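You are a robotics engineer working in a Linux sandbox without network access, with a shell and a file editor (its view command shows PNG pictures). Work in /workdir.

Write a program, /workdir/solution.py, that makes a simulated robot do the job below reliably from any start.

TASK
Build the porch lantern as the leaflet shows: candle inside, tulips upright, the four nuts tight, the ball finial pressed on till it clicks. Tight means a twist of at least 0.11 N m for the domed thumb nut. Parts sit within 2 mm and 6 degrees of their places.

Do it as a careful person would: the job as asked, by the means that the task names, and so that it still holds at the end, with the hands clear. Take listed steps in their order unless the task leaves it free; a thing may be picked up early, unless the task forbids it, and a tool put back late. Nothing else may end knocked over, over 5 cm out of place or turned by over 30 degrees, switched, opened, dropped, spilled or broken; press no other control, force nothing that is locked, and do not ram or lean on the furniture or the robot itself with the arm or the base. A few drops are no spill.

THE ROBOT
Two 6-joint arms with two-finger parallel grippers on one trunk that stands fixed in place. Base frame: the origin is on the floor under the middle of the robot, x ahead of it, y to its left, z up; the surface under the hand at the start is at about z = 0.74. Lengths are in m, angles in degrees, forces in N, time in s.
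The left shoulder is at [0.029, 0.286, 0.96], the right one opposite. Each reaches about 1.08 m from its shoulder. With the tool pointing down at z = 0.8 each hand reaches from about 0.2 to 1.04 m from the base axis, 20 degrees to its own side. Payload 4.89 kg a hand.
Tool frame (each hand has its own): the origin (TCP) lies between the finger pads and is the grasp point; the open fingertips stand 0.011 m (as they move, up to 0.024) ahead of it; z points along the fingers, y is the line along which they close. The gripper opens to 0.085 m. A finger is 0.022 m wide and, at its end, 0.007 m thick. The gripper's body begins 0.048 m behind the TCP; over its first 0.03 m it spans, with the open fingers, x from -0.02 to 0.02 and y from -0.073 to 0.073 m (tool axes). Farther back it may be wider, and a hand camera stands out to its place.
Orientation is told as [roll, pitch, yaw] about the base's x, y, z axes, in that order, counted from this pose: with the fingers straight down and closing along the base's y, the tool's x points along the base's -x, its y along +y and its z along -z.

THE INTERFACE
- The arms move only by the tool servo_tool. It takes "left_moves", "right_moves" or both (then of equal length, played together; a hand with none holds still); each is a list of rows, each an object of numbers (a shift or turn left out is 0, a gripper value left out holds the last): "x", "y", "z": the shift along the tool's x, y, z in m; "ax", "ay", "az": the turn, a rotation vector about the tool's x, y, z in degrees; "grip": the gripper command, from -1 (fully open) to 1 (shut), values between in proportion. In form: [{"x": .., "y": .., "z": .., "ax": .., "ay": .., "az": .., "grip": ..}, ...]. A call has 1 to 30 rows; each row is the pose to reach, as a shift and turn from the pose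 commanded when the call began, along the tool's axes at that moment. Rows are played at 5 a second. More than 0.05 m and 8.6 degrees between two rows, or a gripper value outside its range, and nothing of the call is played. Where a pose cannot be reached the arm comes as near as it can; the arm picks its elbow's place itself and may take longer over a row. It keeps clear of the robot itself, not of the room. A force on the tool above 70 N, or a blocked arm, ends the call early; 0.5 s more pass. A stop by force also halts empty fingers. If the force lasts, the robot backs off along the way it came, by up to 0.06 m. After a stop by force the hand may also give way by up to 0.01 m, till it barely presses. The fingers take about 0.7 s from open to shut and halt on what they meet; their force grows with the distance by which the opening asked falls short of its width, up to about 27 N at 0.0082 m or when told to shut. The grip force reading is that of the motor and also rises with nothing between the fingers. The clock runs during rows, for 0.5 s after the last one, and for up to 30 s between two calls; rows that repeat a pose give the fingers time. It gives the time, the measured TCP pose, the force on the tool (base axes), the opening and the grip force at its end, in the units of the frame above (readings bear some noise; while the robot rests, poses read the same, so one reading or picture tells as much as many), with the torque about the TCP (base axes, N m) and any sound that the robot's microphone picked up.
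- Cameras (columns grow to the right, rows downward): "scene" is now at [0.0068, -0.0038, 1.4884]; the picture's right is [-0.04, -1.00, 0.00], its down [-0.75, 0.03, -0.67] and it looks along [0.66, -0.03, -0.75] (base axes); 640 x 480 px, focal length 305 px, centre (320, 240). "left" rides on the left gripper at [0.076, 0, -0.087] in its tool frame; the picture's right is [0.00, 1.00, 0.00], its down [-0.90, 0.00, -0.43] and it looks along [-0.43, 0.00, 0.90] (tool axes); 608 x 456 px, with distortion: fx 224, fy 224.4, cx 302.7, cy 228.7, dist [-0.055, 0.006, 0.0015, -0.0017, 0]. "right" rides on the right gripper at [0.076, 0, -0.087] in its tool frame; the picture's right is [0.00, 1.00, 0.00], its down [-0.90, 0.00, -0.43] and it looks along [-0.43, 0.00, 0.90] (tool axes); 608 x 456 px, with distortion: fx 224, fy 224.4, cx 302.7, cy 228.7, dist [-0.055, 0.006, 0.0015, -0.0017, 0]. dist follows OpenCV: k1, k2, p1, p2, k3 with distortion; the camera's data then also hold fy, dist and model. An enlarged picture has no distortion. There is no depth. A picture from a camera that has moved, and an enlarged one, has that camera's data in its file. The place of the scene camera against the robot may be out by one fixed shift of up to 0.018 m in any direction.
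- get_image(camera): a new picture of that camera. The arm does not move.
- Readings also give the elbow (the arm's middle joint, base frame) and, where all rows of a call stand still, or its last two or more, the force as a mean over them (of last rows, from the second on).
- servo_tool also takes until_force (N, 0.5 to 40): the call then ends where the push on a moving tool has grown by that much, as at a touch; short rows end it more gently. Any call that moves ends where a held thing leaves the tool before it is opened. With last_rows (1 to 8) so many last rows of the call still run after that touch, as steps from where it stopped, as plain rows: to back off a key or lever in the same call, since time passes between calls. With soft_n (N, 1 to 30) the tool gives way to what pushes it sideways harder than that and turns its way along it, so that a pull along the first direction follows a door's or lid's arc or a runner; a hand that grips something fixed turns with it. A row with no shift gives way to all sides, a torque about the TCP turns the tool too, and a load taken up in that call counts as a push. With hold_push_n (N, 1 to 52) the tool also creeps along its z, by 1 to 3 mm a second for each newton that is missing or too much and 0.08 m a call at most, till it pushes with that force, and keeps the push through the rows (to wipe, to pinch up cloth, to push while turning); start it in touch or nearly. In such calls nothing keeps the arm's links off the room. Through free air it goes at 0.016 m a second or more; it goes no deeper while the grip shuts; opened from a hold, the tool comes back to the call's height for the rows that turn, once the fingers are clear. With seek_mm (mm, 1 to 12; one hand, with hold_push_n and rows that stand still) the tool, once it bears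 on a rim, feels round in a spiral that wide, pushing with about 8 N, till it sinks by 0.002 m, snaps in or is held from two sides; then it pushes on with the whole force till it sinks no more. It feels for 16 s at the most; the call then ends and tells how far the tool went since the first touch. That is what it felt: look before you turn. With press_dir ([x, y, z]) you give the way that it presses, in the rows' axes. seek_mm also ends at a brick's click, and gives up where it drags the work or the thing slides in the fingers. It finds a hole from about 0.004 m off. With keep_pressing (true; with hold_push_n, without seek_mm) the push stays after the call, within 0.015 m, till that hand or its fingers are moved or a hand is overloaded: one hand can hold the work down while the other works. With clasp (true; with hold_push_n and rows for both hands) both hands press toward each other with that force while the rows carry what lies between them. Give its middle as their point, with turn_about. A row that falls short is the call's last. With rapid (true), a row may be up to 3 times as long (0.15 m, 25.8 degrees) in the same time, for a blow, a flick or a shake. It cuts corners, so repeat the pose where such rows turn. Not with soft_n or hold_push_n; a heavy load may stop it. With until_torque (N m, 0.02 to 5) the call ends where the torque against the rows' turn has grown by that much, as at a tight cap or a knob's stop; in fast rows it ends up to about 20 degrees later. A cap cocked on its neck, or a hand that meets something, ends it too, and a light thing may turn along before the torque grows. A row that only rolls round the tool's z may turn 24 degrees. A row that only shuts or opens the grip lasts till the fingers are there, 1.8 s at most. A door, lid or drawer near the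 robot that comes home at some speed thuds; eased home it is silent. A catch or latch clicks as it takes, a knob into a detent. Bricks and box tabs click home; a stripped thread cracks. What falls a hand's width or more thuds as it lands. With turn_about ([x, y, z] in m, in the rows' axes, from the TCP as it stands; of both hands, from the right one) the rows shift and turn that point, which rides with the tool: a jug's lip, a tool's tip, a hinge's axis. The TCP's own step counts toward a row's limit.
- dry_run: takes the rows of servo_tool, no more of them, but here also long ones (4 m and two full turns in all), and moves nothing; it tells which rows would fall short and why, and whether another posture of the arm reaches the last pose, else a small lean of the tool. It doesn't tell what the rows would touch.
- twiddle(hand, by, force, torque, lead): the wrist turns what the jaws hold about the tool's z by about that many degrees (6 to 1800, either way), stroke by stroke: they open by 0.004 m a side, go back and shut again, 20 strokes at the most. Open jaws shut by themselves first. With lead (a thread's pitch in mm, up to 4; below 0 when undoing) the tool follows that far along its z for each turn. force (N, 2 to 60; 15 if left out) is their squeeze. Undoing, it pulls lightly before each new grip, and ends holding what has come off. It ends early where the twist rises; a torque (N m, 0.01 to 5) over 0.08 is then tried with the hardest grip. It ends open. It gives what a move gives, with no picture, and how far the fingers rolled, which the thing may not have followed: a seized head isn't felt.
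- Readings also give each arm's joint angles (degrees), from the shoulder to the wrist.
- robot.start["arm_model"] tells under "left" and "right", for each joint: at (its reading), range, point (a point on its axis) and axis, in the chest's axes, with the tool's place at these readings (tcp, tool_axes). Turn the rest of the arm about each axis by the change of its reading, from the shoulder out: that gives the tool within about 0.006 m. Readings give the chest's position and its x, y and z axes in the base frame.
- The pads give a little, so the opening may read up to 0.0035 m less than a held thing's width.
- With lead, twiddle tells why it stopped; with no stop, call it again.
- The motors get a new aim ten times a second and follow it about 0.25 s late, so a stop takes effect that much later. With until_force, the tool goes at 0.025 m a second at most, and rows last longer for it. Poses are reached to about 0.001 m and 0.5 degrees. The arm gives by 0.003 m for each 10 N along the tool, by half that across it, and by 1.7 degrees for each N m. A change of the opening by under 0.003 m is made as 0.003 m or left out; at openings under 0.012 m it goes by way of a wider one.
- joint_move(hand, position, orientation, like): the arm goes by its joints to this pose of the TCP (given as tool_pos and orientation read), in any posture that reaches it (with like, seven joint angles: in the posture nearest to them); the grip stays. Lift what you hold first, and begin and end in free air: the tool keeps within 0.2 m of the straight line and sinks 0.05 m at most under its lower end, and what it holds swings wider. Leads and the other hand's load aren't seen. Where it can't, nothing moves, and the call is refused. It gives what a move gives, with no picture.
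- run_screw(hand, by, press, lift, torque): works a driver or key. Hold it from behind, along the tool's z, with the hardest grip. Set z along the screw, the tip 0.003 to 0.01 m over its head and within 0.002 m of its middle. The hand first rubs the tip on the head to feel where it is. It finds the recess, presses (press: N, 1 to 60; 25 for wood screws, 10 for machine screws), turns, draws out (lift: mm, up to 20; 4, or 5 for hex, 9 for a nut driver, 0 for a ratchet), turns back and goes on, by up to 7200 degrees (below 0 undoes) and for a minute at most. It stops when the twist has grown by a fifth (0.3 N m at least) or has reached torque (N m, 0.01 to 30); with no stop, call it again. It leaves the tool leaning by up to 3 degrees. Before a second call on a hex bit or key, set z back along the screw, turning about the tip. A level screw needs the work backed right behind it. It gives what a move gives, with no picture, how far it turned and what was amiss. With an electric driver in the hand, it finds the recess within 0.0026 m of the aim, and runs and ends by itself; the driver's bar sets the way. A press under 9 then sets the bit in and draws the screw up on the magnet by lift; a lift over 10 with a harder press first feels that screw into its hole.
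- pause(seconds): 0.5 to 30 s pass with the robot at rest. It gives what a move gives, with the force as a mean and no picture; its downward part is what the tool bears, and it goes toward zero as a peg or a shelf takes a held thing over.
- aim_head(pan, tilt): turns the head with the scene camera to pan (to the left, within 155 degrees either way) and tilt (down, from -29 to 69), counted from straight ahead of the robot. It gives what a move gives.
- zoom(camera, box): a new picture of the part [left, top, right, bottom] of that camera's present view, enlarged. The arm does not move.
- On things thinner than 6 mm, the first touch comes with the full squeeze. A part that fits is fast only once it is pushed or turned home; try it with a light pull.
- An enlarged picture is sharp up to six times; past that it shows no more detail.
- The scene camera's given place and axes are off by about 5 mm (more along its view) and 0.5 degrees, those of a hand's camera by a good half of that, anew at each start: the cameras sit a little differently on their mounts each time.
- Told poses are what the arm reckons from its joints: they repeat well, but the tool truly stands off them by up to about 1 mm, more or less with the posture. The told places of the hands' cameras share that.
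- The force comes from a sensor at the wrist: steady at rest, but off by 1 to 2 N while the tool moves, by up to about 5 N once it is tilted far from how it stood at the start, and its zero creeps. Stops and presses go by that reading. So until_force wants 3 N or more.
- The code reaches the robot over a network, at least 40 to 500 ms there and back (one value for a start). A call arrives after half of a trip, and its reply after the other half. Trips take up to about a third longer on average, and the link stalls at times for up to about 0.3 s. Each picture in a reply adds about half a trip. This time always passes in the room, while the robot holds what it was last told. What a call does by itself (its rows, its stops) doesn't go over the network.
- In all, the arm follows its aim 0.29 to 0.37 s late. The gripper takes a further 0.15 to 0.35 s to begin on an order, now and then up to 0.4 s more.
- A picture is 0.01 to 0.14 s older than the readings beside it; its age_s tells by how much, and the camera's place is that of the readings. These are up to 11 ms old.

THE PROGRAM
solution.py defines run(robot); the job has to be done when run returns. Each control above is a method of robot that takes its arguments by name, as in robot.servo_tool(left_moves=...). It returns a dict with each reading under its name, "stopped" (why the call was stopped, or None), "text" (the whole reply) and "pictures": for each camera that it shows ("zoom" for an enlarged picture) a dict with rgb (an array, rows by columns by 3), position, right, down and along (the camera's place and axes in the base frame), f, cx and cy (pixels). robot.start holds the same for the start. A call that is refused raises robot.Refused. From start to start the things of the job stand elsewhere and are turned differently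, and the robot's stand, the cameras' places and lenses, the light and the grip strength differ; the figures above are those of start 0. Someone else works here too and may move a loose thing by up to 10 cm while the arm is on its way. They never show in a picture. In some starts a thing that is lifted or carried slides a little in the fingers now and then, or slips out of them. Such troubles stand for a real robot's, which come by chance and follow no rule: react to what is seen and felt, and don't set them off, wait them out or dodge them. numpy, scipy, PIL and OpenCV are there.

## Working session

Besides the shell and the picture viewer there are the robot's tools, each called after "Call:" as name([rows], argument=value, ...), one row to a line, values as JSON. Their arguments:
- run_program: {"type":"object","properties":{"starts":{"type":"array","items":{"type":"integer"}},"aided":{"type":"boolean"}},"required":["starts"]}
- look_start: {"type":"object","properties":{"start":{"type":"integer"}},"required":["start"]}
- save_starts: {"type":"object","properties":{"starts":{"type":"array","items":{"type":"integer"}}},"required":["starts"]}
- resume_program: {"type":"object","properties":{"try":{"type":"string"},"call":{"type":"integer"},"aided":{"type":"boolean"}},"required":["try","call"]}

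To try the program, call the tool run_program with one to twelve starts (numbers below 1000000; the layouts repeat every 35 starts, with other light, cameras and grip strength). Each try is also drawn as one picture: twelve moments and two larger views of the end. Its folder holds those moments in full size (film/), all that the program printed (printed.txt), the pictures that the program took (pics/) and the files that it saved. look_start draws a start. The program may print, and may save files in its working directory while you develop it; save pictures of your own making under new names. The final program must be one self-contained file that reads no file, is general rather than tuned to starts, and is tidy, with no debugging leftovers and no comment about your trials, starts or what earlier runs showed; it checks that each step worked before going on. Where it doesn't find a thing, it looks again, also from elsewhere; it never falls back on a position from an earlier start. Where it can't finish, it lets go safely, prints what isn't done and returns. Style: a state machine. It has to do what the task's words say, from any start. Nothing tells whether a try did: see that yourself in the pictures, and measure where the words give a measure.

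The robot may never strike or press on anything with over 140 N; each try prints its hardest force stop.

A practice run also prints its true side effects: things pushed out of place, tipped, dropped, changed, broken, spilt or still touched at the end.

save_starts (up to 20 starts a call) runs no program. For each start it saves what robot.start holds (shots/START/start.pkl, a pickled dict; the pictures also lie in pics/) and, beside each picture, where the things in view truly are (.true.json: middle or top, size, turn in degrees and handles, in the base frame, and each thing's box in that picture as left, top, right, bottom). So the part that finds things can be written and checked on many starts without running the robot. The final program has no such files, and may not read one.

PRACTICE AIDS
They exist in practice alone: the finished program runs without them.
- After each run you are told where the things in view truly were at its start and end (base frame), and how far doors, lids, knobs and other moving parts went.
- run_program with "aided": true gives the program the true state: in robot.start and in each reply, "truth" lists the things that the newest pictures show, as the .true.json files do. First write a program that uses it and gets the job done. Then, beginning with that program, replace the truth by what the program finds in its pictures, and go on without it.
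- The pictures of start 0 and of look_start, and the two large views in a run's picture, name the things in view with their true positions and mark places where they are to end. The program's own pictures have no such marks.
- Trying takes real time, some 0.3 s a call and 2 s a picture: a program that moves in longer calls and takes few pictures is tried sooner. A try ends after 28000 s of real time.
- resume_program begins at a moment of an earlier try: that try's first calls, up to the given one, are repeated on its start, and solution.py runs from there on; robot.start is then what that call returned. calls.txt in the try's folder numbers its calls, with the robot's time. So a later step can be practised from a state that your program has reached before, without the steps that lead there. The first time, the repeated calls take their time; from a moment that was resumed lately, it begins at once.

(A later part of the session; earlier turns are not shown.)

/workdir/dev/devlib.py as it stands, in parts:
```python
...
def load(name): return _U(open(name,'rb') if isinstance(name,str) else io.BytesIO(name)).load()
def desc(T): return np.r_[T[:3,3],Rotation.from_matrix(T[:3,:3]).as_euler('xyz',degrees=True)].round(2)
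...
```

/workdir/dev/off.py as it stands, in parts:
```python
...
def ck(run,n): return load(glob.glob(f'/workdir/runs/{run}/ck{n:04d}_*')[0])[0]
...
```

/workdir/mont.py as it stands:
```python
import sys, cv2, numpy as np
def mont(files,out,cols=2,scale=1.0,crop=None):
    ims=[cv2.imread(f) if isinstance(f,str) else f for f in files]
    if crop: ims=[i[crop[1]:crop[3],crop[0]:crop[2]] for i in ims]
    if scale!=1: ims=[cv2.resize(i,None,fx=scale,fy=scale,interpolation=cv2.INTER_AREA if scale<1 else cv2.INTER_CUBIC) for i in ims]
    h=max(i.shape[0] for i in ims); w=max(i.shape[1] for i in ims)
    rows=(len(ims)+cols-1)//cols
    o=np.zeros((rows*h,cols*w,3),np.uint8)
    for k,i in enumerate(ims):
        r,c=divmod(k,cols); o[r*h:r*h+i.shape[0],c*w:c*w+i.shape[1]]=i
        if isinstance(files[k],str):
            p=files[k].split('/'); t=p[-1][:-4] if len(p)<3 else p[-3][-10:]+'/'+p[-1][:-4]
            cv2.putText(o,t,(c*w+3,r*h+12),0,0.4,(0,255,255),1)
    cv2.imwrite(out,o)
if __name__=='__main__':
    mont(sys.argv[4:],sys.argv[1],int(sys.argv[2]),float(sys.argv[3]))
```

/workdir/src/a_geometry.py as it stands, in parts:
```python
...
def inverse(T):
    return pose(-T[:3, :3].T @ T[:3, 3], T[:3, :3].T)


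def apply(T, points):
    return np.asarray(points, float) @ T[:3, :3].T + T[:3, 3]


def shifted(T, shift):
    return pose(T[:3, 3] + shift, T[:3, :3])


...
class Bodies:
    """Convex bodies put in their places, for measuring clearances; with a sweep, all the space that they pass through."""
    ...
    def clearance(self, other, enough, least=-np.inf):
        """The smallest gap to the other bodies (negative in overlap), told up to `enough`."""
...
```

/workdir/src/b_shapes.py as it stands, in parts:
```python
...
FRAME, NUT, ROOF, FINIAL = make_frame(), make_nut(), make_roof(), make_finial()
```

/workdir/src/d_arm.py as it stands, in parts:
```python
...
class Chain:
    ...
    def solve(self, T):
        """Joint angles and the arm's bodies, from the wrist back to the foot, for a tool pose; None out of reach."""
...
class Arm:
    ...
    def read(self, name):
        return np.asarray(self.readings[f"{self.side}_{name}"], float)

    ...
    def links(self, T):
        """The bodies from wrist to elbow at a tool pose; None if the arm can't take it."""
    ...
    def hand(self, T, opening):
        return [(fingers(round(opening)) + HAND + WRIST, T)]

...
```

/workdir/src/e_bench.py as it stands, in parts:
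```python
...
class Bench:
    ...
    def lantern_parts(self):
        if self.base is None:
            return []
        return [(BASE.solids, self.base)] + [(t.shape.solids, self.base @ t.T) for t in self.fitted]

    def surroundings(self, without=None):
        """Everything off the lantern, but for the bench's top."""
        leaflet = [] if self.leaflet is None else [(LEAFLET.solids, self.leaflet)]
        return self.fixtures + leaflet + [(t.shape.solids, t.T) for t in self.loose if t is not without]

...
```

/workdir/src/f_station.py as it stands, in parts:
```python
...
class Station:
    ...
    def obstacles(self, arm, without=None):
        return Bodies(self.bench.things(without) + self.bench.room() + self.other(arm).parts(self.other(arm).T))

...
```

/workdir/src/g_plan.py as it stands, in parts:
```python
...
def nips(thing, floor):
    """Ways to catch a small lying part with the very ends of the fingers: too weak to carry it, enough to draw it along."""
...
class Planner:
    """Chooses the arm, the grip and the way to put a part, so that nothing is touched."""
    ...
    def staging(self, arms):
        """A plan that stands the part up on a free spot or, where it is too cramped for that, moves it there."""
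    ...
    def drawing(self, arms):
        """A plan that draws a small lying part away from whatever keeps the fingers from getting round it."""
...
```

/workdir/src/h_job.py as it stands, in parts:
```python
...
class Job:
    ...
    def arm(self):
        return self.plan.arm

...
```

Call:
run_program(starts=[35,36,38,41,42,43,44,45,49,51], aided=true)

```text
start 35: the program ran to its end; ended at 1961 s after 587 calls; force stops 0; side effects: none; picture: runs/027_start35/film.png
truly, at the start (base frame, m): lantern base middle [0.615, -0.006, 0.828], turned 87.0 degrees; candle holder middle [0.538, -0.294, 0.758], turned 125.0 degrees; battery candle middle [0.508, 0.048, 0.78], turned -19.0 degrees; grooved corner post middle [0.645, 0.13, 0.809], turned -90.0 degrees; tulip panel middle [0.62, -0.15, 0.807], turned -90.0 degrees; grooved corner post middle [0.725, 0.13, 0.809], turned -90.0 degrees; tulip panel middle [0.665, -0.15, 0.807], turned -90.0 degrees; grooved corner post middle [0.645, 0.19, 0.809], turned 0.0 degrees; tulip panel middle [0.71, -0.15, 0.807], turned -90.0 degrees; grooved corner post middle [0.725, 0.19, 0.809], turned 0.0 degrees; tulip panel middle [0.755, -0.15, 0.807], turned -90.0 degrees; lantern top frame middle [0.72, 0.305, 0.766], turned -90.0 degrees; lantern roof middle [0.634, -0.362, 0.78], turned 102.0 degrees; domed thumb nut middle [0.496, -0.214, 0.756], turned -44.0 degrees; domed thumb nut middle [0.657, 0.09, 0.756], turned -88.0 degrees; domed thumb nut middle [0.578, 0.288, 0.756], turned 61.0 degrees
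truly, at the end (base frame, m): lantern base middle [0.615, -0.004, 0.828], turned 88.0 degrees; candle holder middle [0.615, -0.004, 0.776], turned 138.0 degrees; battery candle middle [0.615, -0.004, 0.801], turned 10.0 degrees; grooved corner post middle [0.667, 0.044, 0.827], turned 178.0 degrees; tulip panel middle [0.665, -0.005, 0.828], turned -91.0 degrees; grooved corner post middle [0.567, 0.047, 0.827], turned -91.0 degrees; tulip panel middle [0.617, 0.046, 0.828], turned 179.0 degrees; grooved corner post middle [0.664, -0.056, 0.827], turned 88.0 degrees; tulip panel middle [0.614, -0.055, 0.828], turned 178.0 degrees; grooved corner post middle [0.564, -0.053, 0.827], turned -2.0 degrees; tulip panel middle [0.565, -0.003, 0.828], turned -91.0 degrees; lantern top frame middle [0.615, -0.004, 0.892], turned -91.0 degrees; lantern roof middle [0.615, -0.005, 0.92], turned 178.0 degrees; domed thumb nut middle [0.566, 0.047, 0.907], turned -58.0 degrees; domed thumb nut middle [0.564, -0.053, 0.907], turned -62.0 degrees; domed thumb nut middle [0.664, -0.056, 0.907], turned -32.0 degrees
the lantern is built

start 36: the program ran to its end; ended at 2157 s after 687 calls; force stops 0; side effects: none; picture: runs/027_start36/film.png
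truly, at the start (base frame, m): lantern base middle [0.575, 0.03, 0.828], turned 91.0 degrees; candle holder middle [0.529, -0.232, 0.758], turned -89.0 degrees; battery candle middle [0.433, -0.186, 0.78], turned -41.0 degrees; grooved corner post middle [0.534, 0.173, 0.809], turned -89.0 degrees; tulip panel middle [0.512, -0.107, 0.807], turned -89.0 degrees; grooved corner post middle [0.614, 0.174, 0.809], turned -89.0 degrees; tulip panel middle [0.557, -0.107, 0.807], turned -89.0 degrees; grooved corner post middle [0.533, 0.233, 0.809], turned 1.0 degrees; tulip panel middle [0.602, -0.106, 0.807], turned -89.0 degrees; grooved corner post middle [0.613, 0.234, 0.809], turned 1.0 degrees; tulip panel middle [0.647, -0.106, 0.807], turned -89.0 degrees; lantern top frame middle [0.607, 0.349, 0.766], turned -89.0 degrees; lantern roof middle [0.591, -0.341, 0.778], turned -49.0 degrees; domed thumb nut middle [0.442, 0.355, 0.756], turned -105.0 degrees; domed thumb nut middle [0.573, 0.231, 0.756], turned -28.0 degrees; domed thumb nut middle [0.475, 0.425, 0.756], turned 82.0 degrees
truly, at the end (base frame, m): lantern base middle [0.574, 0.032, 0.828], turned 92.0 degrees; candle holder middle [0.574, 0.031, 0.776], turned -71.0 degrees; battery candle middle [0.574, 0.032, 0.801], turned -38.0 degrees; grooved corner post middle [0.622, 0.084, 0.827], turned -178.0 degrees; tulip panel middle [0.623, 0.034, 0.828], turned -87.0 degrees; grooved corner post middle [0.522, 0.08, 0.827], turned -88.0 degrees; tulip panel middle [0.576, -0.018, 0.828], turned -177.0 degrees; grooved corner post middle [0.626, -0.016, 0.827], turned 92.0 degrees; tulip panel middle [0.572, 0.082, 0.828], turned -177.0 degrees; grooved corner post middle [0.527, -0.021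, 0.827], turned 3.0 degrees; tulip panel middle [0.524, 0.029, 0.828], turned -87.0 degrees; lantern top frame middle [0.574, 0.032, 0.892], turned -87.0 degrees; lantern roof middle [0.575, 0.032, 0.92], turned 3.0 degrees; domed thumb nut middle [0.626, -0.016, 0.907], turned -29.0 degrees; domed thumb nut middle [0.522, 0.079, 0.907], turned -29.0 degrees; domed thumb nut middle [0.622, 0.084, 0.907], turned -68.0 degrees
missed: the panel sticks 119.1 mm over its seat
locate: the nut is not where it was
the lantern is built

start 38: the program ran to its end; ended at 1982 s after 631 calls; force stops 0; side effects: none; picture: runs/027_start38/film.png
truly, at the start (base frame, m): lantern base middle [0.474, 0.073, 0.828], turned -89.0 degrees; candle holder middle [0.353, -0.24, 0.758], turned -170.0 degrees; battery candle middle [0.3, -0.056, 0.78], turned 12.0 degrees; grooved corner post middle [0.432, 0.192, 0.809], turned -89.0 degrees; tulip panel middle [0.411, -0.088, 0.807], turned -89.0 degrees; grooved corner post middle [0.512, 0.193, 0.809], turned -89.0 degrees; tulip panel middle [0.456, -0.088, 0.807], turned -89.0 degrees; grooved corner post middle [0.431, 0.252, 0.809], turned 1.0 degrees; tulip panel middle [0.501, -0.087, 0.807], turned -89.0 degrees; grooved corner post middle [0.511, 0.253, 0.809], turned 1.0 degrees; tulip panel middle [0.545, -0.086, 0.807], turned -89.0 degrees; lantern top frame middle [0.505, 0.368, 0.766], turned -89.0 degrees; lantern roof middle [0.537, -0.247, 0.78], turned 166.0 degrees; domed thumb nut middle [0.296, 0.088, 0.756], turned -94.0 degrees; domed thumb nut middle [0.299, 0.261, 0.756], turned 58.0 degrees; domed thumb nut middle [0.613, 0.308, 0.748], turned 91.0 degrees
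truly, at the end (base frame, m): lantern base middle [0.473, 0.074, 0.828], turned -90.0 degrees; candle holder middle [0.473, 0.074, 0.776], turned -170.0 degrees; battery candle middle [0.473, 0.073, 0.801], turned -18.0 degrees; grooved corner post middle [0.523, 0.124, 0.827], turned 180.0 degrees; tulip panel middle [0.523, 0.074, 0.828], turned -90.0 degrees; grooved corner post middle [0.423, 0.125, 0.827], turned -90.0 degrees; tulip panel middle [0.473, 0.025, 0.828], turned 180.0 degrees; grooved corner post middle [0.523, 0.024, 0.827], turned 89.0 degrees; tulip panel middle [0.473, 0.125, 0.828], turned 180.0 degrees; grooved corner post middle [0.423, 0.025, 0.827], turned -1.0 degrees; tulip panel middle [0.423, 0.075, 0.828], turned -90.0 degrees; lantern top frame middle [0.473, 0.075, 0.892], turned -90.0 degrees; lantern roof middle [0.473, 0.075, 0.92], turned 180.0 degrees; domed thumb nut middle [0.523, 0.024, 0.907], turned -166.0 degrees; domed thumb nut middle [0.423, 0.024, 0.907], turned -46.0 degrees; domed thumb nut middle [0.423, 0.124, 0.907], turned -136.0 degrees
set_down: the left arm stopped in row 18 (left hand): the held thing left the tool; the commanded pose is now the measured one
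locate: the nut is not where it was
the lantern is built

start 41: the program ran to its end; ended at 1945 s after 516 calls; force stops 0; side effects: none; picture: runs/027_start41/film.png
truly, at the start (base frame, m): lantern base middle [0.535, 0.06, 0.828], turned -90.0 degrees; candle holder middle [0.437, -0.304, 0.758], turned 147.0 degrees; battery candle middle [0.369, 0.15, 0.78], turned 121.0 degrees; grooved corner post middle [0.495, 0.18, 0.809], turned -90.0 degrees; tulip panel middle [0.47, -0.1, 0.807], turned -90.0 degrees; grooved corner post middle [0.575, 0.18, 0.809], turned -90.0 degrees; tulip panel middle [0.515, -0.1, 0.807], turned -90.0 degrees; grooved corner post middle [0.495, 0.24, 0.809], turned 0.0 degrees; tulip panel middle [0.56, -0.1, 0.807], turned -90.0 degrees; grooved corner post middle [0.575, 0.24, 0.809], turned 0.0 degrees; tulip panel middle [0.605, -0.1, 0.807], turned -90.0 degrees; lantern top frame middle [0.57, 0.355, 0.766], turned -90.0 degrees; lantern roof middle [0.647, -0.226, 0.78], turned 24.0 degrees; domed thumb nut middle [0.438, 0.296, 0.756], turned -17.0 degrees; domed thumb nut middle [0.647, 0.197, 0.756], turned -15.0 degrees; domed thumb nut middle [0.363, 0.21, 0.756], turned 174.0 degrees
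truly, at the end (base frame, m): lantern base middle [0.539, 0.067, 0.828], turned -94.0 degrees; battery candle middle [0.539, 0.067, 0.801], turned 117.0 degrees; grooved corner post middle [0.592, 0.114, 0.827], turned 175.0 degrees; tulip panel middle [0.589, 0.063, 0.828], turned -94.0 degrees; grooved corner post middle [0.485, 0.021, 0.827], turned -5.0 degrees; tulip panel middle [0.542, 0.117, 0.828], turned 176.0 degrees; grooved corner post middle [0.585, 0.013, 0.827], turned 86.0 degrees; tulip panel middle [0.535, 0.017, 0.828], turned 176.0 degrees; grooved corner post middle [0.493, 0.121, 0.827], turned -93.0 degrees; tulip panel middle [0.489, 0.071, 0.828], turned -94.0 degrees; lantern top frame middle [0.539, 0.067, 0.892], turned -94.0 degrees; lantern roof middle [0.539, 0.068, 0.92], turned 86.0 degrees; domed thumb nut middle [0.585, 0.014, 0.907], turned -79.0 degrees; domed thumb nut middle [0.485, 0.021, 0.907], turned 10.0 degrees; domed thumb nut middle [0.492, 0.121, 0.907], turned -6.0 degrees; domed thumb nut middle [0.592, 0.113, 0.907], turned -8.0 degrees
choose: no way to take a finial
choose: no way to take a finial
choose: no way to take a finial
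choose: no way to take a finial
choose: no way to take a finial
choose: no way to take a finial
choose: no way to take a finial
choose: no way to take a finial
choose: no way to take a finial
choose: no way to take a finial
choose: no way to take a finial
choose: no way to take a finial
choose: no way to take a finial
not done: finial

start 42: the program ran to its end; ended at 1895 s after 636 calls; force stops 0; side effects: none; picture: runs/027_start42/film.png
truly, at the start (base frame, m): lantern base middle [0.682, 0.004, 0.828], turned 19.0 degrees; candle holder middle [0.634, -0.334, 0.758], turned -59.0 degrees; battery candle middle [0.519, -0.227, 0.78], turned 94.0 degrees; grooved corner post middle [0.648, 0.141, 0.809], turned -91.0 degrees; tulip panel middle [0.619, -0.138, 0.807], turned -91.0 degrees; grooved corner post middle [0.728, 0.14, 0.809], turned -91.0 degrees; tulip panel middle [0.664, -0.139, 0.807], turned -91.0 degrees; grooved corner post middle [0.649, 0.201, 0.809], turned -1.0 degrees; tulip panel middle [0.709, -0.14, 0.807], turned -91.0 degrees; grooved corner post middle [0.729, 0.2, 0.809], turned -1.0 degrees; tulip panel middle [0.754, -0.141, 0.807], turned -91.0 degrees; lantern top frame middle [0.726, 0.315, 0.766], turned -91.0 degrees; lantern roof middle [0.814, -0.278, 0.778], turned -38.0 degrees; domed thumb nut middle [0.768, 0.127, 0.756], turned 22.0 degrees; domed thumb nut middle [0.525, 0.225, 0.756], turned 71.0 degrees; domed thumb nut middle [0.537, 0.102, 0.756], turned -120.0 degrees
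truly, at the end (base frame, m): lantern base middle [0.679, 0.003, 0.828], turned 15.0 degrees; grooved corner post middle [0.715, 0.065, 0.827], turned -165.0 degrees; tulip panel middle [0.728, 0.016, 0.828], turned -75.0 degrees; grooved corner post middle [0.618, 0.038, 0.827], turned -75.0 degrees; tulip panel middle [0.692, -0.045, 0.828], turned -165.0 degrees; grooved corner post middle [0.74, -0.032, 0.827], turned 104.0 degrees; tulip panel middle [0.666, 0.051, 0.828], turned -165.0 degrees; grooved corner post middle [0.644, -0.059, 0.827], turned 15.0 degrees; tulip panel middle [0.631, -0.01, 0.828], turned -75.0 degrees; lantern top frame middle [0.679, 0.003, 0.892], turned -74.0 degrees; lantern roof middle [0.679, 0.003, 0.92], turned 16.0 degrees; domed thumb nut middle [0.644, -0.058, 0.907], turned 13.0 degrees; domed thumb nut middle [0.741, -0.032, 0.907], turned 8.0 degrees; domed thumb nut middle [0.714, 0.064, 0.907], turned -13.0 degrees; domed thumb nut middle [0.618, 0.038, 0.907], turned -78.0 degrees; ball finial middle [0.679, 0.003, 0.958], turned 121.0 degrees
locate: the nut is not where it was
the lantern is built

start 43: the program ran to its end; ended at 1973 s after 610 calls; force stops 0; side effects: none; picture: runs/027_start43/film.png
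truly, at the start (base frame, m): lantern base middle [0.521, -0.066, 0.828], turned -164.0 degrees; candle holder middle [0.438, -0.334, 0.758], turned -55.0 degrees; battery candle middle [0.373, -0.257, 0.78], turned -34.0 degrees; grooved corner post middle [0.49, 0.069, 0.809], turned -90.0 degrees; tulip panel middle [0.465, -0.211, 0.807], turned -90.0 degrees; grooved corner post middle [0.57, 0.069, 0.809], turned -90.0 degrees; tulip panel middle [0.51, -0.211, 0.807], turned -90.0 degrees; grooved corner post middle [0.49, 0.129, 0.809], turned 0.0 degrees; tulip panel middle [0.555, -0.211, 0.807], turned -90.0 degrees; grooved corner post middle [0.57, 0.129, 0.809], turned 0.0 degrees; tulip panel middle [0.6, -0.211, 0.807], turned -90.0 degrees; lantern top frame middle [0.564, 0.244, 0.766], turned -90.0 degrees; lantern roof middle [0.555, -0.389, 0.78], turned -104.0 degrees; domed thumb nut middle [0.365, -0.044, 0.756], turned -14.0 degrees; domed thumb nut middle [0.36, 0.269, 0.756], turned 2.0 degrees; domed thumb nut middle [0.337, 0.227, 0.756], turned -85.0 degrees
truly, at the end (base frame, m): lantern base middle [0.521, -0.065, 0.828], turned -168.0 degrees; candle holder middle [0.521, -0.065, 0.776], turned -43.0 degrees; battery candle middle [0.52, -0.065, 0.801], turned -23.0 degrees; grooved corner post middle [0.56, -0.006, 0.827], turned -169.0 degrees; tulip panel middle [0.571, -0.055, 0.828], turned -79.0 degrees; grooved corner post middle [0.462, -0.026, 0.827], turned -78.0 degrees; tulip panel middle [0.531, -0.114, 0.828], turned -168.0 degrees; grooved corner post middle [0.58, -0.104, 0.827], turned 101.0 degrees; tulip panel middle [0.511, -0.016, 0.828], turned -169.0 degrees; grooved corner post middle [0.482, -0.124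, 0.827], turned 10.0 degrees; tulip panel middle [0.472, -0.074, 0.828], turned -79.0 degrees; lantern top frame middle [0.521, -0.065, 0.892], turned -79.0 degrees; lantern roof middle [0.521, -0.065, 0.92], turned -79.0 degrees; domed thumb nut middle [0.482, -0.124, 0.907], turned -109.0 degrees; domed thumb nut middle [0.58, -0.104, 0.907], turned -31.0 degrees; domed thumb nut middle [0.462, -0.026, 0.907], turned -70.0 degrees
the lantern is built

start 44: the program ran to its end; ended at 63 s after 30 calls; force stops 0; side effects: none; picture: runs/027_start44/film.png
truly, at the start (base frame, m): lantern base middle [0.485, 0.11, 0.828], turned -90.0 degrees; candle holder middle [0.452, -0.224, 0.758], turned 76.0 degrees; battery candle middle [0.333, 0.168, 0.78], turned 16.0 degrees; grooved corner post middle [0.445, 0.23, 0.809], turned -90.0 degrees; tulip panel middle [0.42, -0.05, 0.807], turned -90.0 degrees; grooved corner post middle [0.525, 0.23, 0.809], turned -90.0 degrees; tulip panel middle [0.465, -0.05, 0.807], turned -90.0 degrees; grooved corner post middle [0.445, 0.29, 0.809], turned 0.0 degrees; tulip panel middle [0.51, -0.05, 0.807], turned -90.0 degrees; grooved corner post middle [0.525, 0.29, 0.809], turned 0.0 degrees; tulip panel middle [0.555, -0.05, 0.807], turned -90.0 degrees; lantern top frame middle [0.52, 0.405, 0.766], turned -90.0 degrees; lantern roof middle [0.567, -0.25, 0.78], turned -40.0 degrees; domed thumb nut middle [0.568, 0.227, 0.756], turned -33.0 degrees; domed thumb nut middle [0.308, 0.093, 0.756], turned -57.0 degrees; domed thumb nut middle [0.593, 0.266, 0.756], turned -13.0 degrees
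truly, at the end (base frame, m): lantern base middle [0.485, 0.11, 0.828], turned -90.0 degrees; candle holder middle [0.452, -0.224, 0.758], turned 76.0 degrees; battery candle middle [0.333, 0.168, 0.78], turned 16.0 degrees; grooved corner post middle [0.445, 0.23, 0.809], turned -90.0 degrees; tulip panel middle [0.42, -0.05, 0.807], turned -90.0 degrees; grooved corner post middle [0.525, 0.23, 0.809], turned -90.0 degrees; tulip panel middle [0.465, -0.05, 0.807], turned -90.0 degrees; grooved corner post middle [0.445, 0.29, 0.809], turned 0.0 degrees; tulip panel middle [0.51, -0.05, 0.807], turned -90.0 degrees; grooved corner post middle [0.525, 0.29, 0.809], turned 0.0 degrees; tulip panel middle [0.555, -0.05, 0.807], turned -90.0 degrees; lantern top frame middle [0.52, 0.405, 0.766], turned -90.0 degrees; lantern roof middle [0.567, -0.25, 0.78], turned -40.0 degrees; domed thumb nut middle [0.568, 0.227, 0.756], turned -33.0 degrees; domed thumb nut middle [0.308, 0.093, 0.756], turned -57.0 degrees; domed thumb nut middle [0.593, 0.266, 0.756], turned -13.0 degrees
survey: the right camera could not be calibrated
survey: no clear way for the right arm
survey: no clear way for the right arm
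survey: no clear way for the right arm
survey: no clear way for the right arm
survey: no clear way for the right arm
survey: no clear way for the right arm
survey: no clear way for the right arm
survey: no clear way for the right arm
survey: no clear way for the right arm
survey: no clear way for the right arm
survey: no clear way for the right arm
survey: no clear way for the right arm
survey: no clear way for the right arm
survey: no clear way for the right arm
survey: no clear way for the right arm
finish: no clear way for the right arm
not done: holder, candle, post, post, post, post, panel, panel, panel, panel, frame, nut, nut, nut, nut, roof, finial

start 45: the program ran to its end; ended at 2072 s after 679 calls; force stops 0; side effects: none; picture: runs/027_start45/film.png
truly, at the start (base frame, m): lantern base middle [0.412, -0.035, 0.828], turned -14.0 degrees; candle holder middle [0.335, -0.349, 0.758], turned 148.0 degrees; battery candle middle [0.249, -0.107, 0.78], turned -71.0 degrees; grooved corner post middle [0.394, 0.069, 0.809], turned -91.0 degrees; tulip panel middle [0.364, -0.211, 0.807], turned -91.0 degrees; grooved corner post middle [0.474, 0.067, 0.809], turned -91.0 degrees; tulip panel middle [0.409, -0.211, 0.807], turned -91.0 degrees; grooved corner post middle [0.395, 0.129, 0.809], turned -1.0 degrees; tulip panel middle [0.454, -0.212, 0.807], turned -91.0 degrees; grooved corner post middle [0.475, 0.127, 0.809], turned -1.0 degrees; tulip panel middle [0.499, -0.213, 0.807], turned -91.0 degrees; lantern top frame middle [0.473, 0.242, 0.766], turned -91.0 degrees; lantern roof middle [0.551, -0.424, 0.779], turned 135.0 degrees; domed thumb nut middle [0.298, 0.2, 0.756], turned -85.0 degrees; domed thumb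 nut middle [0.257, 0.084, 0.756], turned -16.0 degrees; domed thumb nut middle [0.35, 0.27, 0.756], turned -172.0 degrees
truly, at the end (base frame, m): lantern base middle [0.409, -0.035, 0.828], turned -17.0 degrees; grooved corner post middle [0.472, -0.001, 0.827], turned 164.0 degrees; tulip panel middle [0.457, -0.049, 0.828], turned -107.0 degrees; grooved corner post middle [0.347, -0.068, 0.827], turned -18.0 degrees; grooved corner post middle [0.443, -0.097, 0.827], turned 72.0 degrees; tulip panel middle [0.395, -0.083, 0.828], turned 164.0 degrees; grooved corner post middle [0.376, 0.028, 0.827], turned -106.0 degrees; tulip panel middle [0.361, -0.021, 0.828], turned -107.0 degrees; lantern top frame middle [0.409, -0.034, 0.892], turned -107.0 degrees; lantern roof middle [0.409, -0.035, 0.92], turned 163.0 degrees; domed thumb nut middle [0.347, -0.068, 0.907], turned -52.0 degrees; domed thumb nut middle [0.442, -0.097, 0.907], turned -166.0 degrees; domed thumb nut middle [0.471, -0.002, 0.907], turned -30.0 degrees; domed thumb nut middle [0.376, 0.027, 0.907], turned 72.0 degrees; ball finial middle [0.409, -0.035, 0.958], turned -13.0 degrees; folded red t-shirt middle [0.58, 0.486, 0.771], turned -89.0 degrees
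locate: the nut is not where it was
the lantern is built

start 49: the program ran to its end; ended at 2038 s after 641 calls; force stops 0; side effects: none; picture: runs/027_start49/film.png
truly, at the start (base frame, m): lantern base middle [0.427, -0.018, 0.828], turned -100.0 degrees; candle holder middle [0.501, -0.364, 0.758], turned 162.0 degrees; battery candle middle [0.563, -0.266, 0.78], turned 10.0 degrees; grooved corner post middle [0.488, 0.112, 0.809], turned -89.0 degrees; tulip panel middle [0.467, -0.168, 0.807], turned -89.0 degrees; grooved corner post middle [0.568, 0.113, 0.809], turned -89.0 degrees; tulip panel middle [0.512, -0.168, 0.807], turned -89.0 degrees; grooved corner post middle [0.487, 0.172, 0.809], turned 1.0 degrees; tulip panel middle [0.557, -0.167, 0.807], turned -89.0 degrees; grooved corner post middle [0.567, 0.173, 0.809], turned 1.0 degrees; tulip panel middle [0.602, -0.166, 0.807], turned -89.0 degrees; lantern top frame middle [0.56, 0.288, 0.766], turned -89.0 degrees; lantern roof middle [0.389, -0.323, 0.78], turned -126.0 degrees; domed thumb nut middle [0.335, 0.152, 0.756], turned -120.0 degrees; domed thumb nut middle [0.463, 0.286, 0.756], turned -44.0 degrees; domed thumb nut middle [0.653, 0.254, 0.748], turned -148.0 degrees
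truly, at the end (base frame, m): lantern base middle [0.426, -0.019, 0.828], turned -101.0 degrees; candle holder middle [0.426, -0.019, 0.776], turned -179.0 degrees; battery candle middle [0.426, -0.019, 0.801], turned 75.0 degrees; grooved corner post middle [0.485, 0.02, 0.827], turned 169.0 degrees; tulip panel middle [0.475, -0.029, 0.828], turned -101.0 degrees; grooved corner post middle [0.387, 0.04, 0.827], turned -101.0 degrees; tulip panel middle [0.436, 0.03, 0.828], turned 169.0 degrees; grooved corner post middle [0.465, -0.078, 0.827], turned 78.0 degrees; tulip panel middle [0.417, -0.068, 0.828], turned 169.0 degrees; grooved corner post middle [0.367, -0.058, 0.827], turned -12.0 degrees; tulip panel middle [0.378, -0.009, 0.828], turned -101.0 degrees; lantern top frame middle [0.426, -0.019, 0.892], turned -101.0 degrees; lantern roof middle [0.426, -0.018, 0.92], turned -102.0 degrees; domed thumb nut middle [0.367, -0.058, 0.907], turned -26.0 degrees; domed thumb nut middle [0.485, 0.021, 0.907], turned -26.0 degrees; domed thumb nut middle [0.465, -0.078, 0.907], turned -83.0 degrees
locate: the roof is not where it was
the lantern is built

start 51: the program ran to its end; ended at 1827 s after 571 calls; force stops 0; side effects: none; picture: runs/027_start51/film.png
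truly, at the start (base frame, m): lantern base middle [0.452, 0.073, 0.828], turned 148.0 degrees; candle holder middle [0.43, -0.316, 0.755], turned -112.0 degrees; battery candle middle [0.278, -0.214, 0.78], turned -10.0 degrees; grooved corner post middle [0.384, 0.192, 0.809], turned -88.0 degrees; tulip panel middle [0.369, -0.089, 0.807], turned -88.0 degrees; grooved corner post middle [0.464, 0.195, 0.809], turned -88.0 degrees; tulip panel middle [0.414, -0.087, 0.807], turned -88.0 degrees; grooved corner post middle [0.382, 0.252, 0.809], turned 2.0 degrees; tulip panel middle [0.459, -0.086, 0.807], turned -88.0 degrees; grooved corner post middle [0.462, 0.255, 0.809], turned 2.0 degrees; tulip panel middle [0.504, -0.084, 0.807], turned -88.0 degrees; lantern top frame middle [0.453, 0.37, 0.766], turned -88.0 degrees; lantern roof middle [0.511, -0.284, 0.78], turned 91.0 degrees; domed thumb nut middle [0.314, -0.151, 0.756], turned -94.0 degrees; domed thumb nut middle [0.521, 0.235, 0.756], turned 22.0 degrees; domed thumb nut middle [0.329, 0.254, 0.756], turned -157.0 degrees
truly, at the end (base frame, m): lantern base middle [0.452, 0.077, 0.828], turned 147.0 degrees; grooved corner post middle [0.521, 0.092, 0.827], turned 147.0 degrees; tulip panel middle [0.495, 0.05, 0.828], turned -123.0 degrees; grooved corner post middle [0.437, 0.146, 0.827], turned -123.0 degrees; tulip panel middle [0.479, 0.119, 0.828], turned 147.0 degrees; grooved corner post middle [0.467, 0.008, 0.827], turned 57.0 degrees; tulip panel middle [0.425, 0.035, 0.828], turned 147.0 degrees; grooved corner post middle [0.383, 0.062, 0.827], turned -33.0 degrees; tulip panel middle [0.41, 0.104, 0.828], turned -123.0 degrees; lantern top frame middle [0.452, 0.077,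 0.892], turned -122.0 degrees; lantern roof middle [0.452, 0.077, 0.92], turned 148.0 degrees; domed thumb nut middle [0.437, 0.146, 0.907], turned 11.0 degrees; domed thumb nut middle [0.467, 0.008, 0.907], turned -11.0 degrees; domed thumb nut middle [0.383, 0.062, 0.907], turned -62.0 degrees; domed thumb nut middle [0.521, 0.092, 0.907], turned -7.0 degrees; ball finial middle [0.452, 0.077, 0.958], turned -48.0 degrees
the lantern is built
```

```bash
cd /workdir; head -20 runs/027_start44/log.txt | cut -c1-200; cat runs/027_start44/calls.txt | cut -c1-100 | head -34; echo; grep -E "found a (finial|nut)" runs/027_start41/log.txt; grep -v verify runs/027_start41/log.txt | tail -50 | head -14 | cut -c1-200
```

```text
 [0 t=0 k0] survey  
  . calibrated left [ 1.46 -0.48 -3.38  0.27 -0.18 -0.32] [485.42 110.26 748.9   -0.05  -0.11  -0.04]
  . FELL SHORT False [ 514.9  194.6  981.3  179.9  -25.1 -109.9] [ 485.34  113.11 1000.72  180.      0.    -40.  ]
  . FELL SHORT False [ 514.9  194.6  981.3  179.9  -25.1 -109.9] [ 445.01   62.51 1037.2  -165.      0.37  -39.95]
  . FELL SHORT False [ 514.9  194.6  981.3  179.9  -25.1 -109.9] [ 421.45   32.95  973.25 -150.01    0.72  -39.81]
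  . FELL SHORT False [ 514.9  194.6  981.3  179.9  -25.1 -109.9] [ 461.36   47.22  988.35 -180.     20.   -110.  ]
  . FELL SHORT False [ 514.9  194.6  981.3  179.9  -25.1 -109.9] [ 419.92  -12.63 1001.66 -174.29   34.12 -107.38]
  . FELL SHORT False [ 514.9  194.6  981.3  179.9  -25.1 -109.9] [ 485.34  113.11 1000.72 -180.      0.   -110.  ]
  . FELL SHORT False [ 514.9  194.6  981.3  179.9  -25.1 -109.9] [571.97 113.11 981.51 180.   -25.   180.  ]
  . FELL SHORT False [ 514.9  194.6  981.3  179.9  -25.1 -109.9] [ 553.04   65.5  1031.62  167.89  -15.19 -175.81]
  . FELL SHORT False [ 514.9  194.6  981.3  179.9  -25.1 -109.9] [ 509.56   34.81  983.62  156.9    -4.79 -173.89]
  . FELL SHORT False [ 514.9  194.6  981.3  179.9  -25.1 -109.9] [ 485.34  113.11 1000.72  180.      0.    180.  ]
  . FELL SHORT False [ 514.9  194.6  981.3  179.9  -25.1 -109.9] [ 445.01   62.51 1037.2   168.17    9.28  179.04]
  . FELL SHORT False [ 514.9  194.6  981.3  179.9  -25.1 -109.9] [421.45  32.95 973.25 155.7   18.16 176.06]
  . FELL SHORT False [ 514.9  194.6  981.3  179.9  -25.1 -109.9] [461.36 178.99 988.35 180.    20.   110.  ]
  . FELL SHORT False [ 514.9  194.6  981.3  179.9  -25.1 -109.9] [ 417.25  144.72 1034.18  166.97   11.74  106.41]
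  . FELL SHORT False [ 514.9  194.6  981.3  179.9  -25.1 -109.9] [398.27  99.84 980.83 154.71   2.93 104.84]
  . FELL SHORT False [ 514.9  194.6  981.3  179.9  -25.1 -109.9] [ 485.34  113.11 1000.72  180.      0.    110.  ]
  . FELL SHORT False [ 514.9  194.6  981.3  179.9  -25.1 -109.9] [ 445.01   62.51 1037.2   167.12   -7.76  110.88]
  . FELL SHORT False [ 514.9  194.6  981.3  179.9  -25.1 -109.9] [421.45  32.95 973.25 153.78 -15.12 113.54]
1 3.5 s servo_tool
2 6.7 s servo_tool
3 6.8 s zoom
4 10.8 s servo_tool
5 11.0 s zoom
6 15.3 s servo_tool
7 15.4 s zoom
8 19.6 s servo_tool
9 19.7 s zoom
10 23.8 s servo_tool
11 24.0 s zoom
12 27.9 s servo_tool
13 28.0 s zoom
14 32.6 s servo_tool
15 32.7 s zoom
16 36.9 s servo_tool
17 37.0 s zoom
18 41.1 s servo_tool
19 41.3 s zoom
20 46.1 s servo_tool
21 46.2 s zoom
22 48.7 s servo_tool
23 48.9 s zoom
24 52.0 s servo_tool
25 55.8 s servo_tool
26 56.0 s zoom
27 59.2 s servo_tool
28 59.4 s zoom
29 63.0 s servo_tool
30 63.2 s zoom

# found a finial at [631.9  22.8 757.9], tilt 83, merit 0.70
# found a nut at [444.9 391.7 756. ], tilt 90, merit 0.75
# found a nut at [437.8 296.7 756. ], tilt 90, merit 0.74
# found a nut at [362.6 210.8 755.9], tilt 90, merit 0.74
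# found a nut at [646.2 197.6 755.9], tilt 90, merit 0.69
 [509 t=1926 k160] insert roof right
  . lower True 0.85 [0.4 0.5 0.9] [-0.08  0.03  0.03]
 [510 t=1930 k160] release roof right
 [512 t=1934 k160] check roof right
  . lantern [-0.16  0.15  0.04 -0.    0.    0.  ] 0.82 0.88 390
  . fitted roof [ 0.    0.13  1.2  -0.32  0.14  0.21] 0.82 0.95 187 0.82 0.82
# fitted a roof
 [513 t=1934 k162] choose roof right
# choose: no way to take a finial
 [513 t=1934 k162] recover finial right
 [515 t=1939 k162] choose finial 
# choose: no way to take a finial
 [515 t=1939 k162] recover finial 
 [515 t=1939 k162] choose finial 
```

```bash
cd /workdir; python3 mont.py tmp/a.png 4 0.5 $(ls runs/027_start44/pics/*_zoom.png | sort | tail -12)
```

```text
(no output)
```

View /workdir/tmp/a.png

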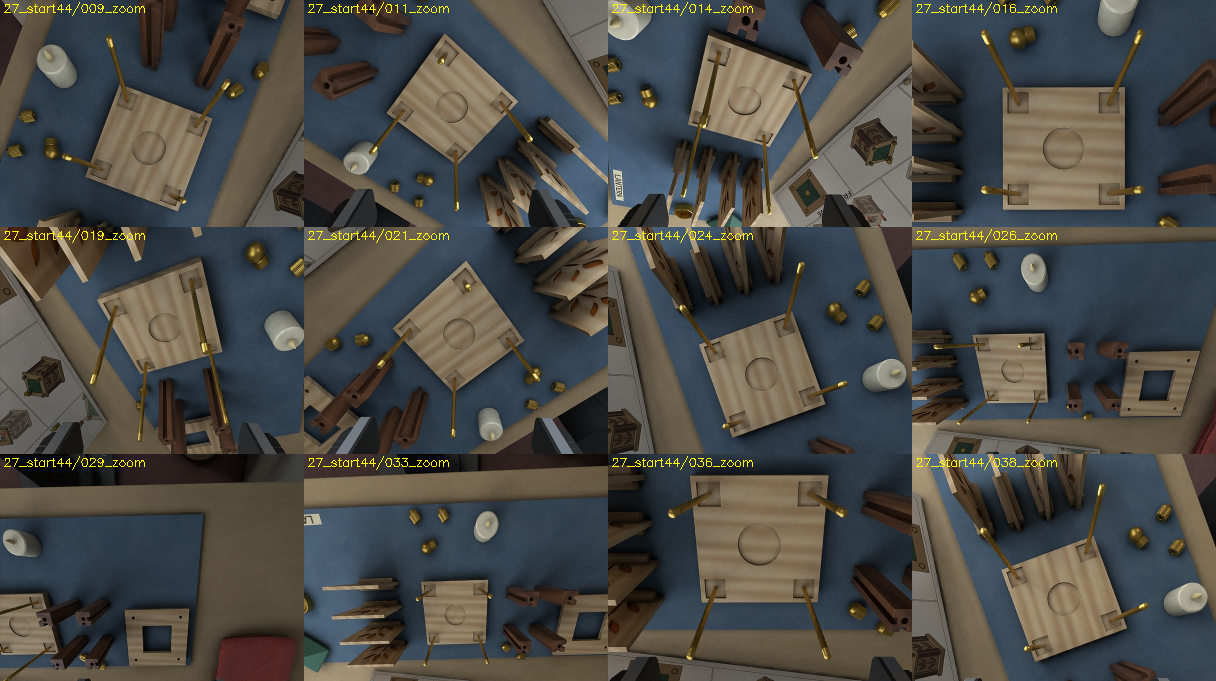

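```bash
cd /workdir/dev; ls ../runs/027_start44 | head -20; cat > u7.py <<'P'
exec(open("/workdir/dev/off.py").read())
import warnings,time; warnings.simplefilter('ignore')
job=load(sorted(glob.glob('/workdir/runs/027_start44/ck*'))[0])[0]; S=job.station; b=job.bench; a=S.arms[1]
print(desc(a.T),a.chain.solve(a.T)[0],a.read('joint angles'),a.chain.ranges.T, a.links(a.T) is None, desc(S.arms[0].T))
ob=S.obstacles(a)
for r in range(0,200,15):
    P=shifted(a.T,r*Z); s=a.chain.solve(P); print(r,s[0].round(),a.links(P) is None,round(Bodies(s[1][:4]).clearance(ob,60),1),round(Bodies(a.hand(P,85)).clearance(ob,60),1))
job=ck('027_start41',513); S=job.station; b=job.bench
t=[t for t in b.loose][0]; print(t.middle,t.heading,desc(b.base),apply(inverse(b.base),t.middle),apply(inverse(b.mat),t.middle),apply(inverse(b.leaflet),t.middle))
P
python3 u7.py; cd ..; python3 mont.py tmp/a.png 2 0.8 $(ls runs/027_start41/pics/*_zoom.png | sort -t/ -k4 -n | tail -2)
```

```text
calls.txt
ck0030_recover.pkl
film
film.png
log.txt
pics
printed.txt
solution.pyTraceback (most recent call last):
  File "/workdir/dev/u7.py", line 4, in <module>
    print(desc(a.T),a.chain.solve(a.T)[0],a.read('joint angles'),a.chain.ranges.T, a.links(a.T) is None, desc(S.arms[0].T))
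                    ~~~~~~~~~~~~~~~~~~^^^
TypeError: 'NoneType' object is not subscriptable
```

View /workdir/tmp/a.png

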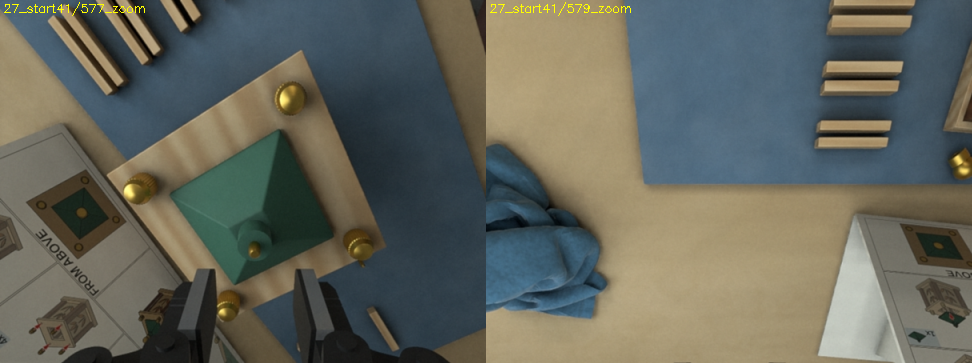

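```bash
cd /workdir/dev; cat > u7.py <<'P'
exec(open("/workdir/dev/off.py").read())
import warnings,time; warnings.simplefilter('ignore')
for f in sorted(glob.glob('/workdir/runs/027_start41/ck*choose*'))[:12]:
    job=load(f)[0]; S=job.station; b=job.bench; t=[t for t in b.loose if t.shape is FINIAL][0]; t0=time.time()
    P=Planner(S,t); p=P.staging(S.arms); q=P.drawing(S.arms)
    print(len(b.fitted),p and (p.arm.side,round(p.worth),desc(p.goal)),q and desc(q.goal),round(time.time()-t0,1))
job=ck('027_start41',513); S=job.station; b=job.bench
t=[t for t in b.loose][0]; print(t.middle,t.heading,desc(b.base),apply(inverse(b.base),t.middle),apply(inverse(b.mat),t.middle),apply(inverse(b.leaflet),t.middle))
P=Planner(S,t)
for g in nips(t,b.mat[2,3]):
    T=t.T@g.T; h=Bodies(S.arms[1].hand(T,g.gape))
    print(desc(T),'lantern',round(h.clearance(Bodies(b.lantern_parts()),30),1),'other',round(h.clearance(Bodies(b.surroundings(t)),30),1),'room',round(h.clearance(P.room,30),1),[a.links(T) is not None for a in S.arms])
P
python3 u7.py
```

```text
0 ('right', -105, array([378.79, -11.26, 747.88,   0.  ,   0.  , -30.  ])) [621.4  -21.72 756.27   0.    83.49  42.26] 0.3
1 ('right', -105, array([378.79, -11.26, 747.88,   0.  ,   0.  , -30.  ])) [621.4  -21.72 756.27   0.    83.49  42.26] 0.2
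2 ('right', -104, array([378.79, -26.26, 747.88,   0.  ,   0.  , -60.  ])) [621.4  -21.72 756.27   0.    83.49  42.26] 0.2
3 ('right', -105, array([378.79, -26.26, 747.88,   0.  ,   0.  , -60.  ])) [621.4  -21.72 756.27   0.    83.49  42.26] 0.2
4 ('right', -105, array([378.79, -26.26, 747.88,   0.  ,   0.  , -60.  ])) [621.4  -21.72 756.27   0.    83.49  42.26] 0.2
5 ('right', -106, array([378.79, -26.26, 747.88,   0.  ,   0.  , -60.  ])) [621.4  -21.72 756.27   0.    83.49  42.26] 0.2
6 ('right', -105, array([378.79, -26.26, 747.88,   0.  ,   0.  , -60.  ])) [621.4  -21.72 756.27   0.    83.49  42.26] 0.2
7 ('right', -105, array([378.79, -26.26, 747.88,   0.  ,   0.  , -60.  ])) [621.4  -21.72 756.27   0.    83.49  42.26] 0.2
8 ('right', -105, array([378.79, -26.26, 747.88,   0.  ,   0.  , -60.  ])) [621.4  -21.72 756.27   0.    83.49  42.26] 0.2
9 ('right', -105, array([378.79, -26.26, 747.88,   0.  ,   0.  , -60.  ])) [621.4  -21.72 756.27   0.    83.49  42.26] 0.2
10 ('right', -105, array([378.79, -26.26, 747.88,   0.  ,   0.  , -60.  ])) [621.4  -21.72 756.27   0.    83.49  42.26] 0.2
11 None None 0.1
[631.94  22.85 757.9 ] 42.25679146233325 [538.18  67.02 747.88   0.     0.    -4.15] [ 96.71 -37.26  10.02] [136.96 -37.66  10.02] [ -55.6  -114.     13.34]
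[ 635.01   25.64  773.16 -180.      0.   -137.74] lantern -12.1 other 27.8 room 1.7 [True, True]
[ 633.88   24.61  775.37 -180.    -18.   -137.74] lantern -15.0 other 26.3 room 1.7 [True, True]
[ 636.14   26.67  775.37 -180.     18.   -137.74] lantern -35.2 other 25.5 room 1.7 [True, True]
[ 638.9    29.17  775.23 -180.    -33.   -137.74] lantern -2.5 other 8.6 room 1.6 [True, True]
[ 631.12   22.1   775.23 -180.     33.   -137.74] lantern -32.3 other 22.1 room 1.6 [True, True]
[631.94  22.85 772.7  180.     0.   -47.74] lantern -12.6 other 22.7 room 2.2 [True, True]
[633.06  21.61 774.93 180.   -18.   -47.74] lantern -39.6 other 26.3 room 2.1 [True, True]
[630.81  24.09 774.93 180.    18.   -47.74] lantern -4.1 other -4.9 room 2.1 [True, True]
[628.57  26.55 774.85 180.   -33.   -47.74] lantern -52.0 other 30 room 2.0 [True, True]
[635.3   19.14 774.85 180.    33.   -47.74] lantern -1.2 other -29.8 room 2.0 [True, True]
[635.01  25.64 773.16 180.     0.    42.26] lantern -13.1 other 27.8 room 1.7 [True, True]
[636.14  26.67 775.37 180.   -18.    42.26] lantern -35.2 other 25.5 room 1.7 [True, True]
[633.88  24.61 775.37 180.    18.    42.26] lantern 0.5 other 2.6 room 1.7 [True, True]
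[631.12  22.1  775.23 180.   -33.    42.26] lantern -32.3 other 29.4 room 1.6 [True, True]
[638.9   29.17 775.23 180.    33.    42.26] lantern 3.6 other -21.1 room 1.6 [True, False]
[631.94  22.85 772.7  180.     0.   132.26] lantern -16.9 other 29.2 room 2.2 [True, True]
[630.81  24.09 774.93 180.   -18.   132.26] lantern -27.5 other 28.3 room 2.1 [True, True]
[633.06  21.61 774.93 180.    18.   132.26] lantern -39.6 other 26.3 room 2.1 [True, True]
[635.3   19.14 774.85 180.   -33.   132.26] lantern -5.2 other 4.6 room 2.0 [True, True]
[628.57  26.55 774.85 180.    33.   132.26] lantern -52.0 other 30 room 2.0 [True, True]
```

```bash
cd /workdir; grep -v verify runs/027_start36/log.txt | grep -n "missed panel" | head -1; grep -v verify runs/027_start36/log.txt | awk '/missed panel/&&!s{s=NR} {a[NR]=$0} END{for(i=s-16;i<s+75;i++) print a[i]}' | cut -c1-140 | grep -v "^ \[.*\(insert\|missed\)"
```

```text
173: [197 t=477 k60] missed panel right
 [176 t=431 k54] choose post left
 [176 t=431 k54] locate panel right
  . measure panel [ 512.8  -107.21  748.52    0.05   -0.     90.78] 0.95 0.85 98
  . plan fit [  0.     0.   104.43 180.     0.   180.  ] [ 512.9  -107.21  852.95  179.95    0.    -89.22] 12.52
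  . measure panel [ 512.8  -107.19  748.79   -0.08   -0.01   90.84] 0.84 0.93 196
 [182 t=449 k56] grasp panel right
  . grasp 24.2 4.9 5.2 [-0.3  0.2 -0.1] [-0.71  0.25 -0.59 -0.18  0.01  0.14]
 [186 t=459 k56] lift panel right
  . held  [-0.03  0.04 -0.01  0.22  0.02  0.43] 0.85 1.0 52 0.85 0.86
 [188 t=461 k57] carry panel right
 [189 t=465 k57] align panel right
  . held SLID [ 1.03  0.09  2.12  0.15 -0.56  0.03] 0.84 1.0 50 0.77 0.84
  . lantern [-0.26  0.24 -0.05  0.01  0.02 -0.05] 0.7 0.7 991
  . align 0.27 0.51 45.62
  . lower True 118.34 [ 0.2  0.  -1.5] [ 0.02 -0.07 -0.01]
 [198 t=478 k60] align panel right
  . held  [ 0.26  0.06  0.09 -0.01  0.47 -0.01] 0.78 1.0 54 0.78 0.84
  . lantern [ 0.18 -0.21 -0.05  0.01  0.02 -0.01] 0.7 0.67 964
  . align 0.98 0.63 7.97
  . lower True 118.65 [-0.2 -0.5  0. ] [ 0.01 -0.06  0.01]
 [203 t=484 k63] align panel right
  . held  [ 0.22 -0.02  0.07 -0.1   0.42  0.06] 0.75 1.0 55 0.75 0.8
  . lantern [-0.17  0.09  0.01  0.01  0.03  0.06] 0.7 0.68 971
  . align 0.26 0.55 7.99
  . lower True 117.58 [ 0.   0.  -0.8] [-0.02 -0.06  0.  ]
 [209 t=492 k66] align panel right
  . held  [-0.06  0.05  0.02  0.   -0.1  -0.04] 0.76 1.0 55 0.76 0.78
  . lantern [-0.16 -0.07 -0.02  0.01  0.02 -0.05] 0.71 0.67 978
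  . align 2.31 0.17 7.95
  . lower True 119.54 [-0.2 -0.1  0.5] [0.04 0.   0.03]
 [215 t=499 k69] align panel right
  . held  [ 0.23  0.01  0.07 -0.05  0.63 -0.02] 0.72 1.0 57 0.72 0.77
  . lantern [-0.01 -0.02  0.11  0.01  0.02  0.02] 0.7 0.68 975
  . align 1.14 0.63 8.4
  . lower True 118.67 [-0.3  0.   0.6] [ 0.03 -0.03  0.02]
 [221 t=507 k72] align panel right
  . held SLID [-1.07 -0.14  0.44  0.08 -2.46  0.02] 0.83 1.0 51 0.73 0.83
  . lantern [-0.02  0.03  0.05  0.01  0.02  0.01] 0.7 0.69 999
  . align 6.03 2.4 7.44
  . held  [-0.05  0.05 -0.01  0.02 -0.08 -0.07] 0.78 1.0 52 0.78 0.8
  . lantern [-0.06 -0.1   0.02  0.01  0.03 -0.04] 0.7 0.67 976
  . align 0.31 0.16 4.71
  . lower True 117.21 [-0.3  0.3  0.3] [ 0.04 -0.05  0.03]
 [232 t=520 k78] align panel right
  . held  [ 0.12  0.12  0.02  0.03  0.35 -0.23] 0.81 1.0 52 0.81 0.81
  . lantern [-0.12  0.33  0.06  0.01  0.03  0.02] 0.7 0.68 971
  . align 1.94 0.72 7.8
  . lower True 118.39 [-0.3  0.   0.3] [-0.01 -0.04  0.02]
 [237 t=526 k81] align panel right
  . held  [-0.04 -0.06  0.   -0.01  0.01  0.08] 0.79 0.99 51 0.79 0.82
  . lantern [ 0.07 -0.1   0.01  0.01  0.02  0.  ] 0.7 0.67 971
  . align 3.51 0.28 8.08
  . held  [ 0.29  0.04  0.04 -0.04  0.67  0.07] 0.76 0.99 52 0.76 0.79
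  . lantern [-0.08  0.06  0.02  0.01  0.02 -0.02] 0.7 0.68 959
  . align 2.42 1.12 4.9
  . lower True 119.14 [-0.4 -0.4  0.3] [ 0.07 -0.05  0.03]
# missed: the panel sticks 119.1 mm over its seat
 [248 t=540 k87] recover panel right
 [248 t=540 k87] retry panel right
  . lantern [ 0.03 -0.32 -0.    0.    0.    0.12] 0.72 0.71 563
 [250 t=542 k88] carry panel right
 [251 t=544 k88] align panel right
  . held  [-0.    0.1   0.03  0.06  0.05 -0.18] 0.8 1.0 56 0.8 0.81
  . lantern [-0.32  0.19 -0.    0.01  0.02 -0.05] 0.7 0.69 1005
  . align 0.28 0.17 47.41
  . lower False 105.22 [-0.4 -0.1 -0.6] [ 0.03 -0.07  0.02]
  . lower True 2.01 [-0.1  0.1  1.3] [-0.03 -0.1   0.  ]
 [256 t=558 k91] release panel right
 [258 t=562 k91] check panel right
  . lantern [ 0.13 -0.   -0.03  0.01  0.01  0.02] 0.74 0.67 621
  . fitted panel [-0.01  0.01 -0.02  0.33  0.01 -0.07] 0.98 1.0 52 0.98 0.97
# fitted a panel
 [259 t=562 k93] choose panel right
 [259 t=562 k93] locate panel right
```

```bash
cd /workdir; python3 mont.py tmp/a.png 3 0.72 runs/027_start36/k056_*.jpg runs/027_start36/k057_*.jpg runs/027_start36/k060_*.jpg runs/027_start36/k069_*.jpg runs/027_start36/k088_*.jpg runs/027_start36/k090_*.jpg
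```

```text
(no output)
```

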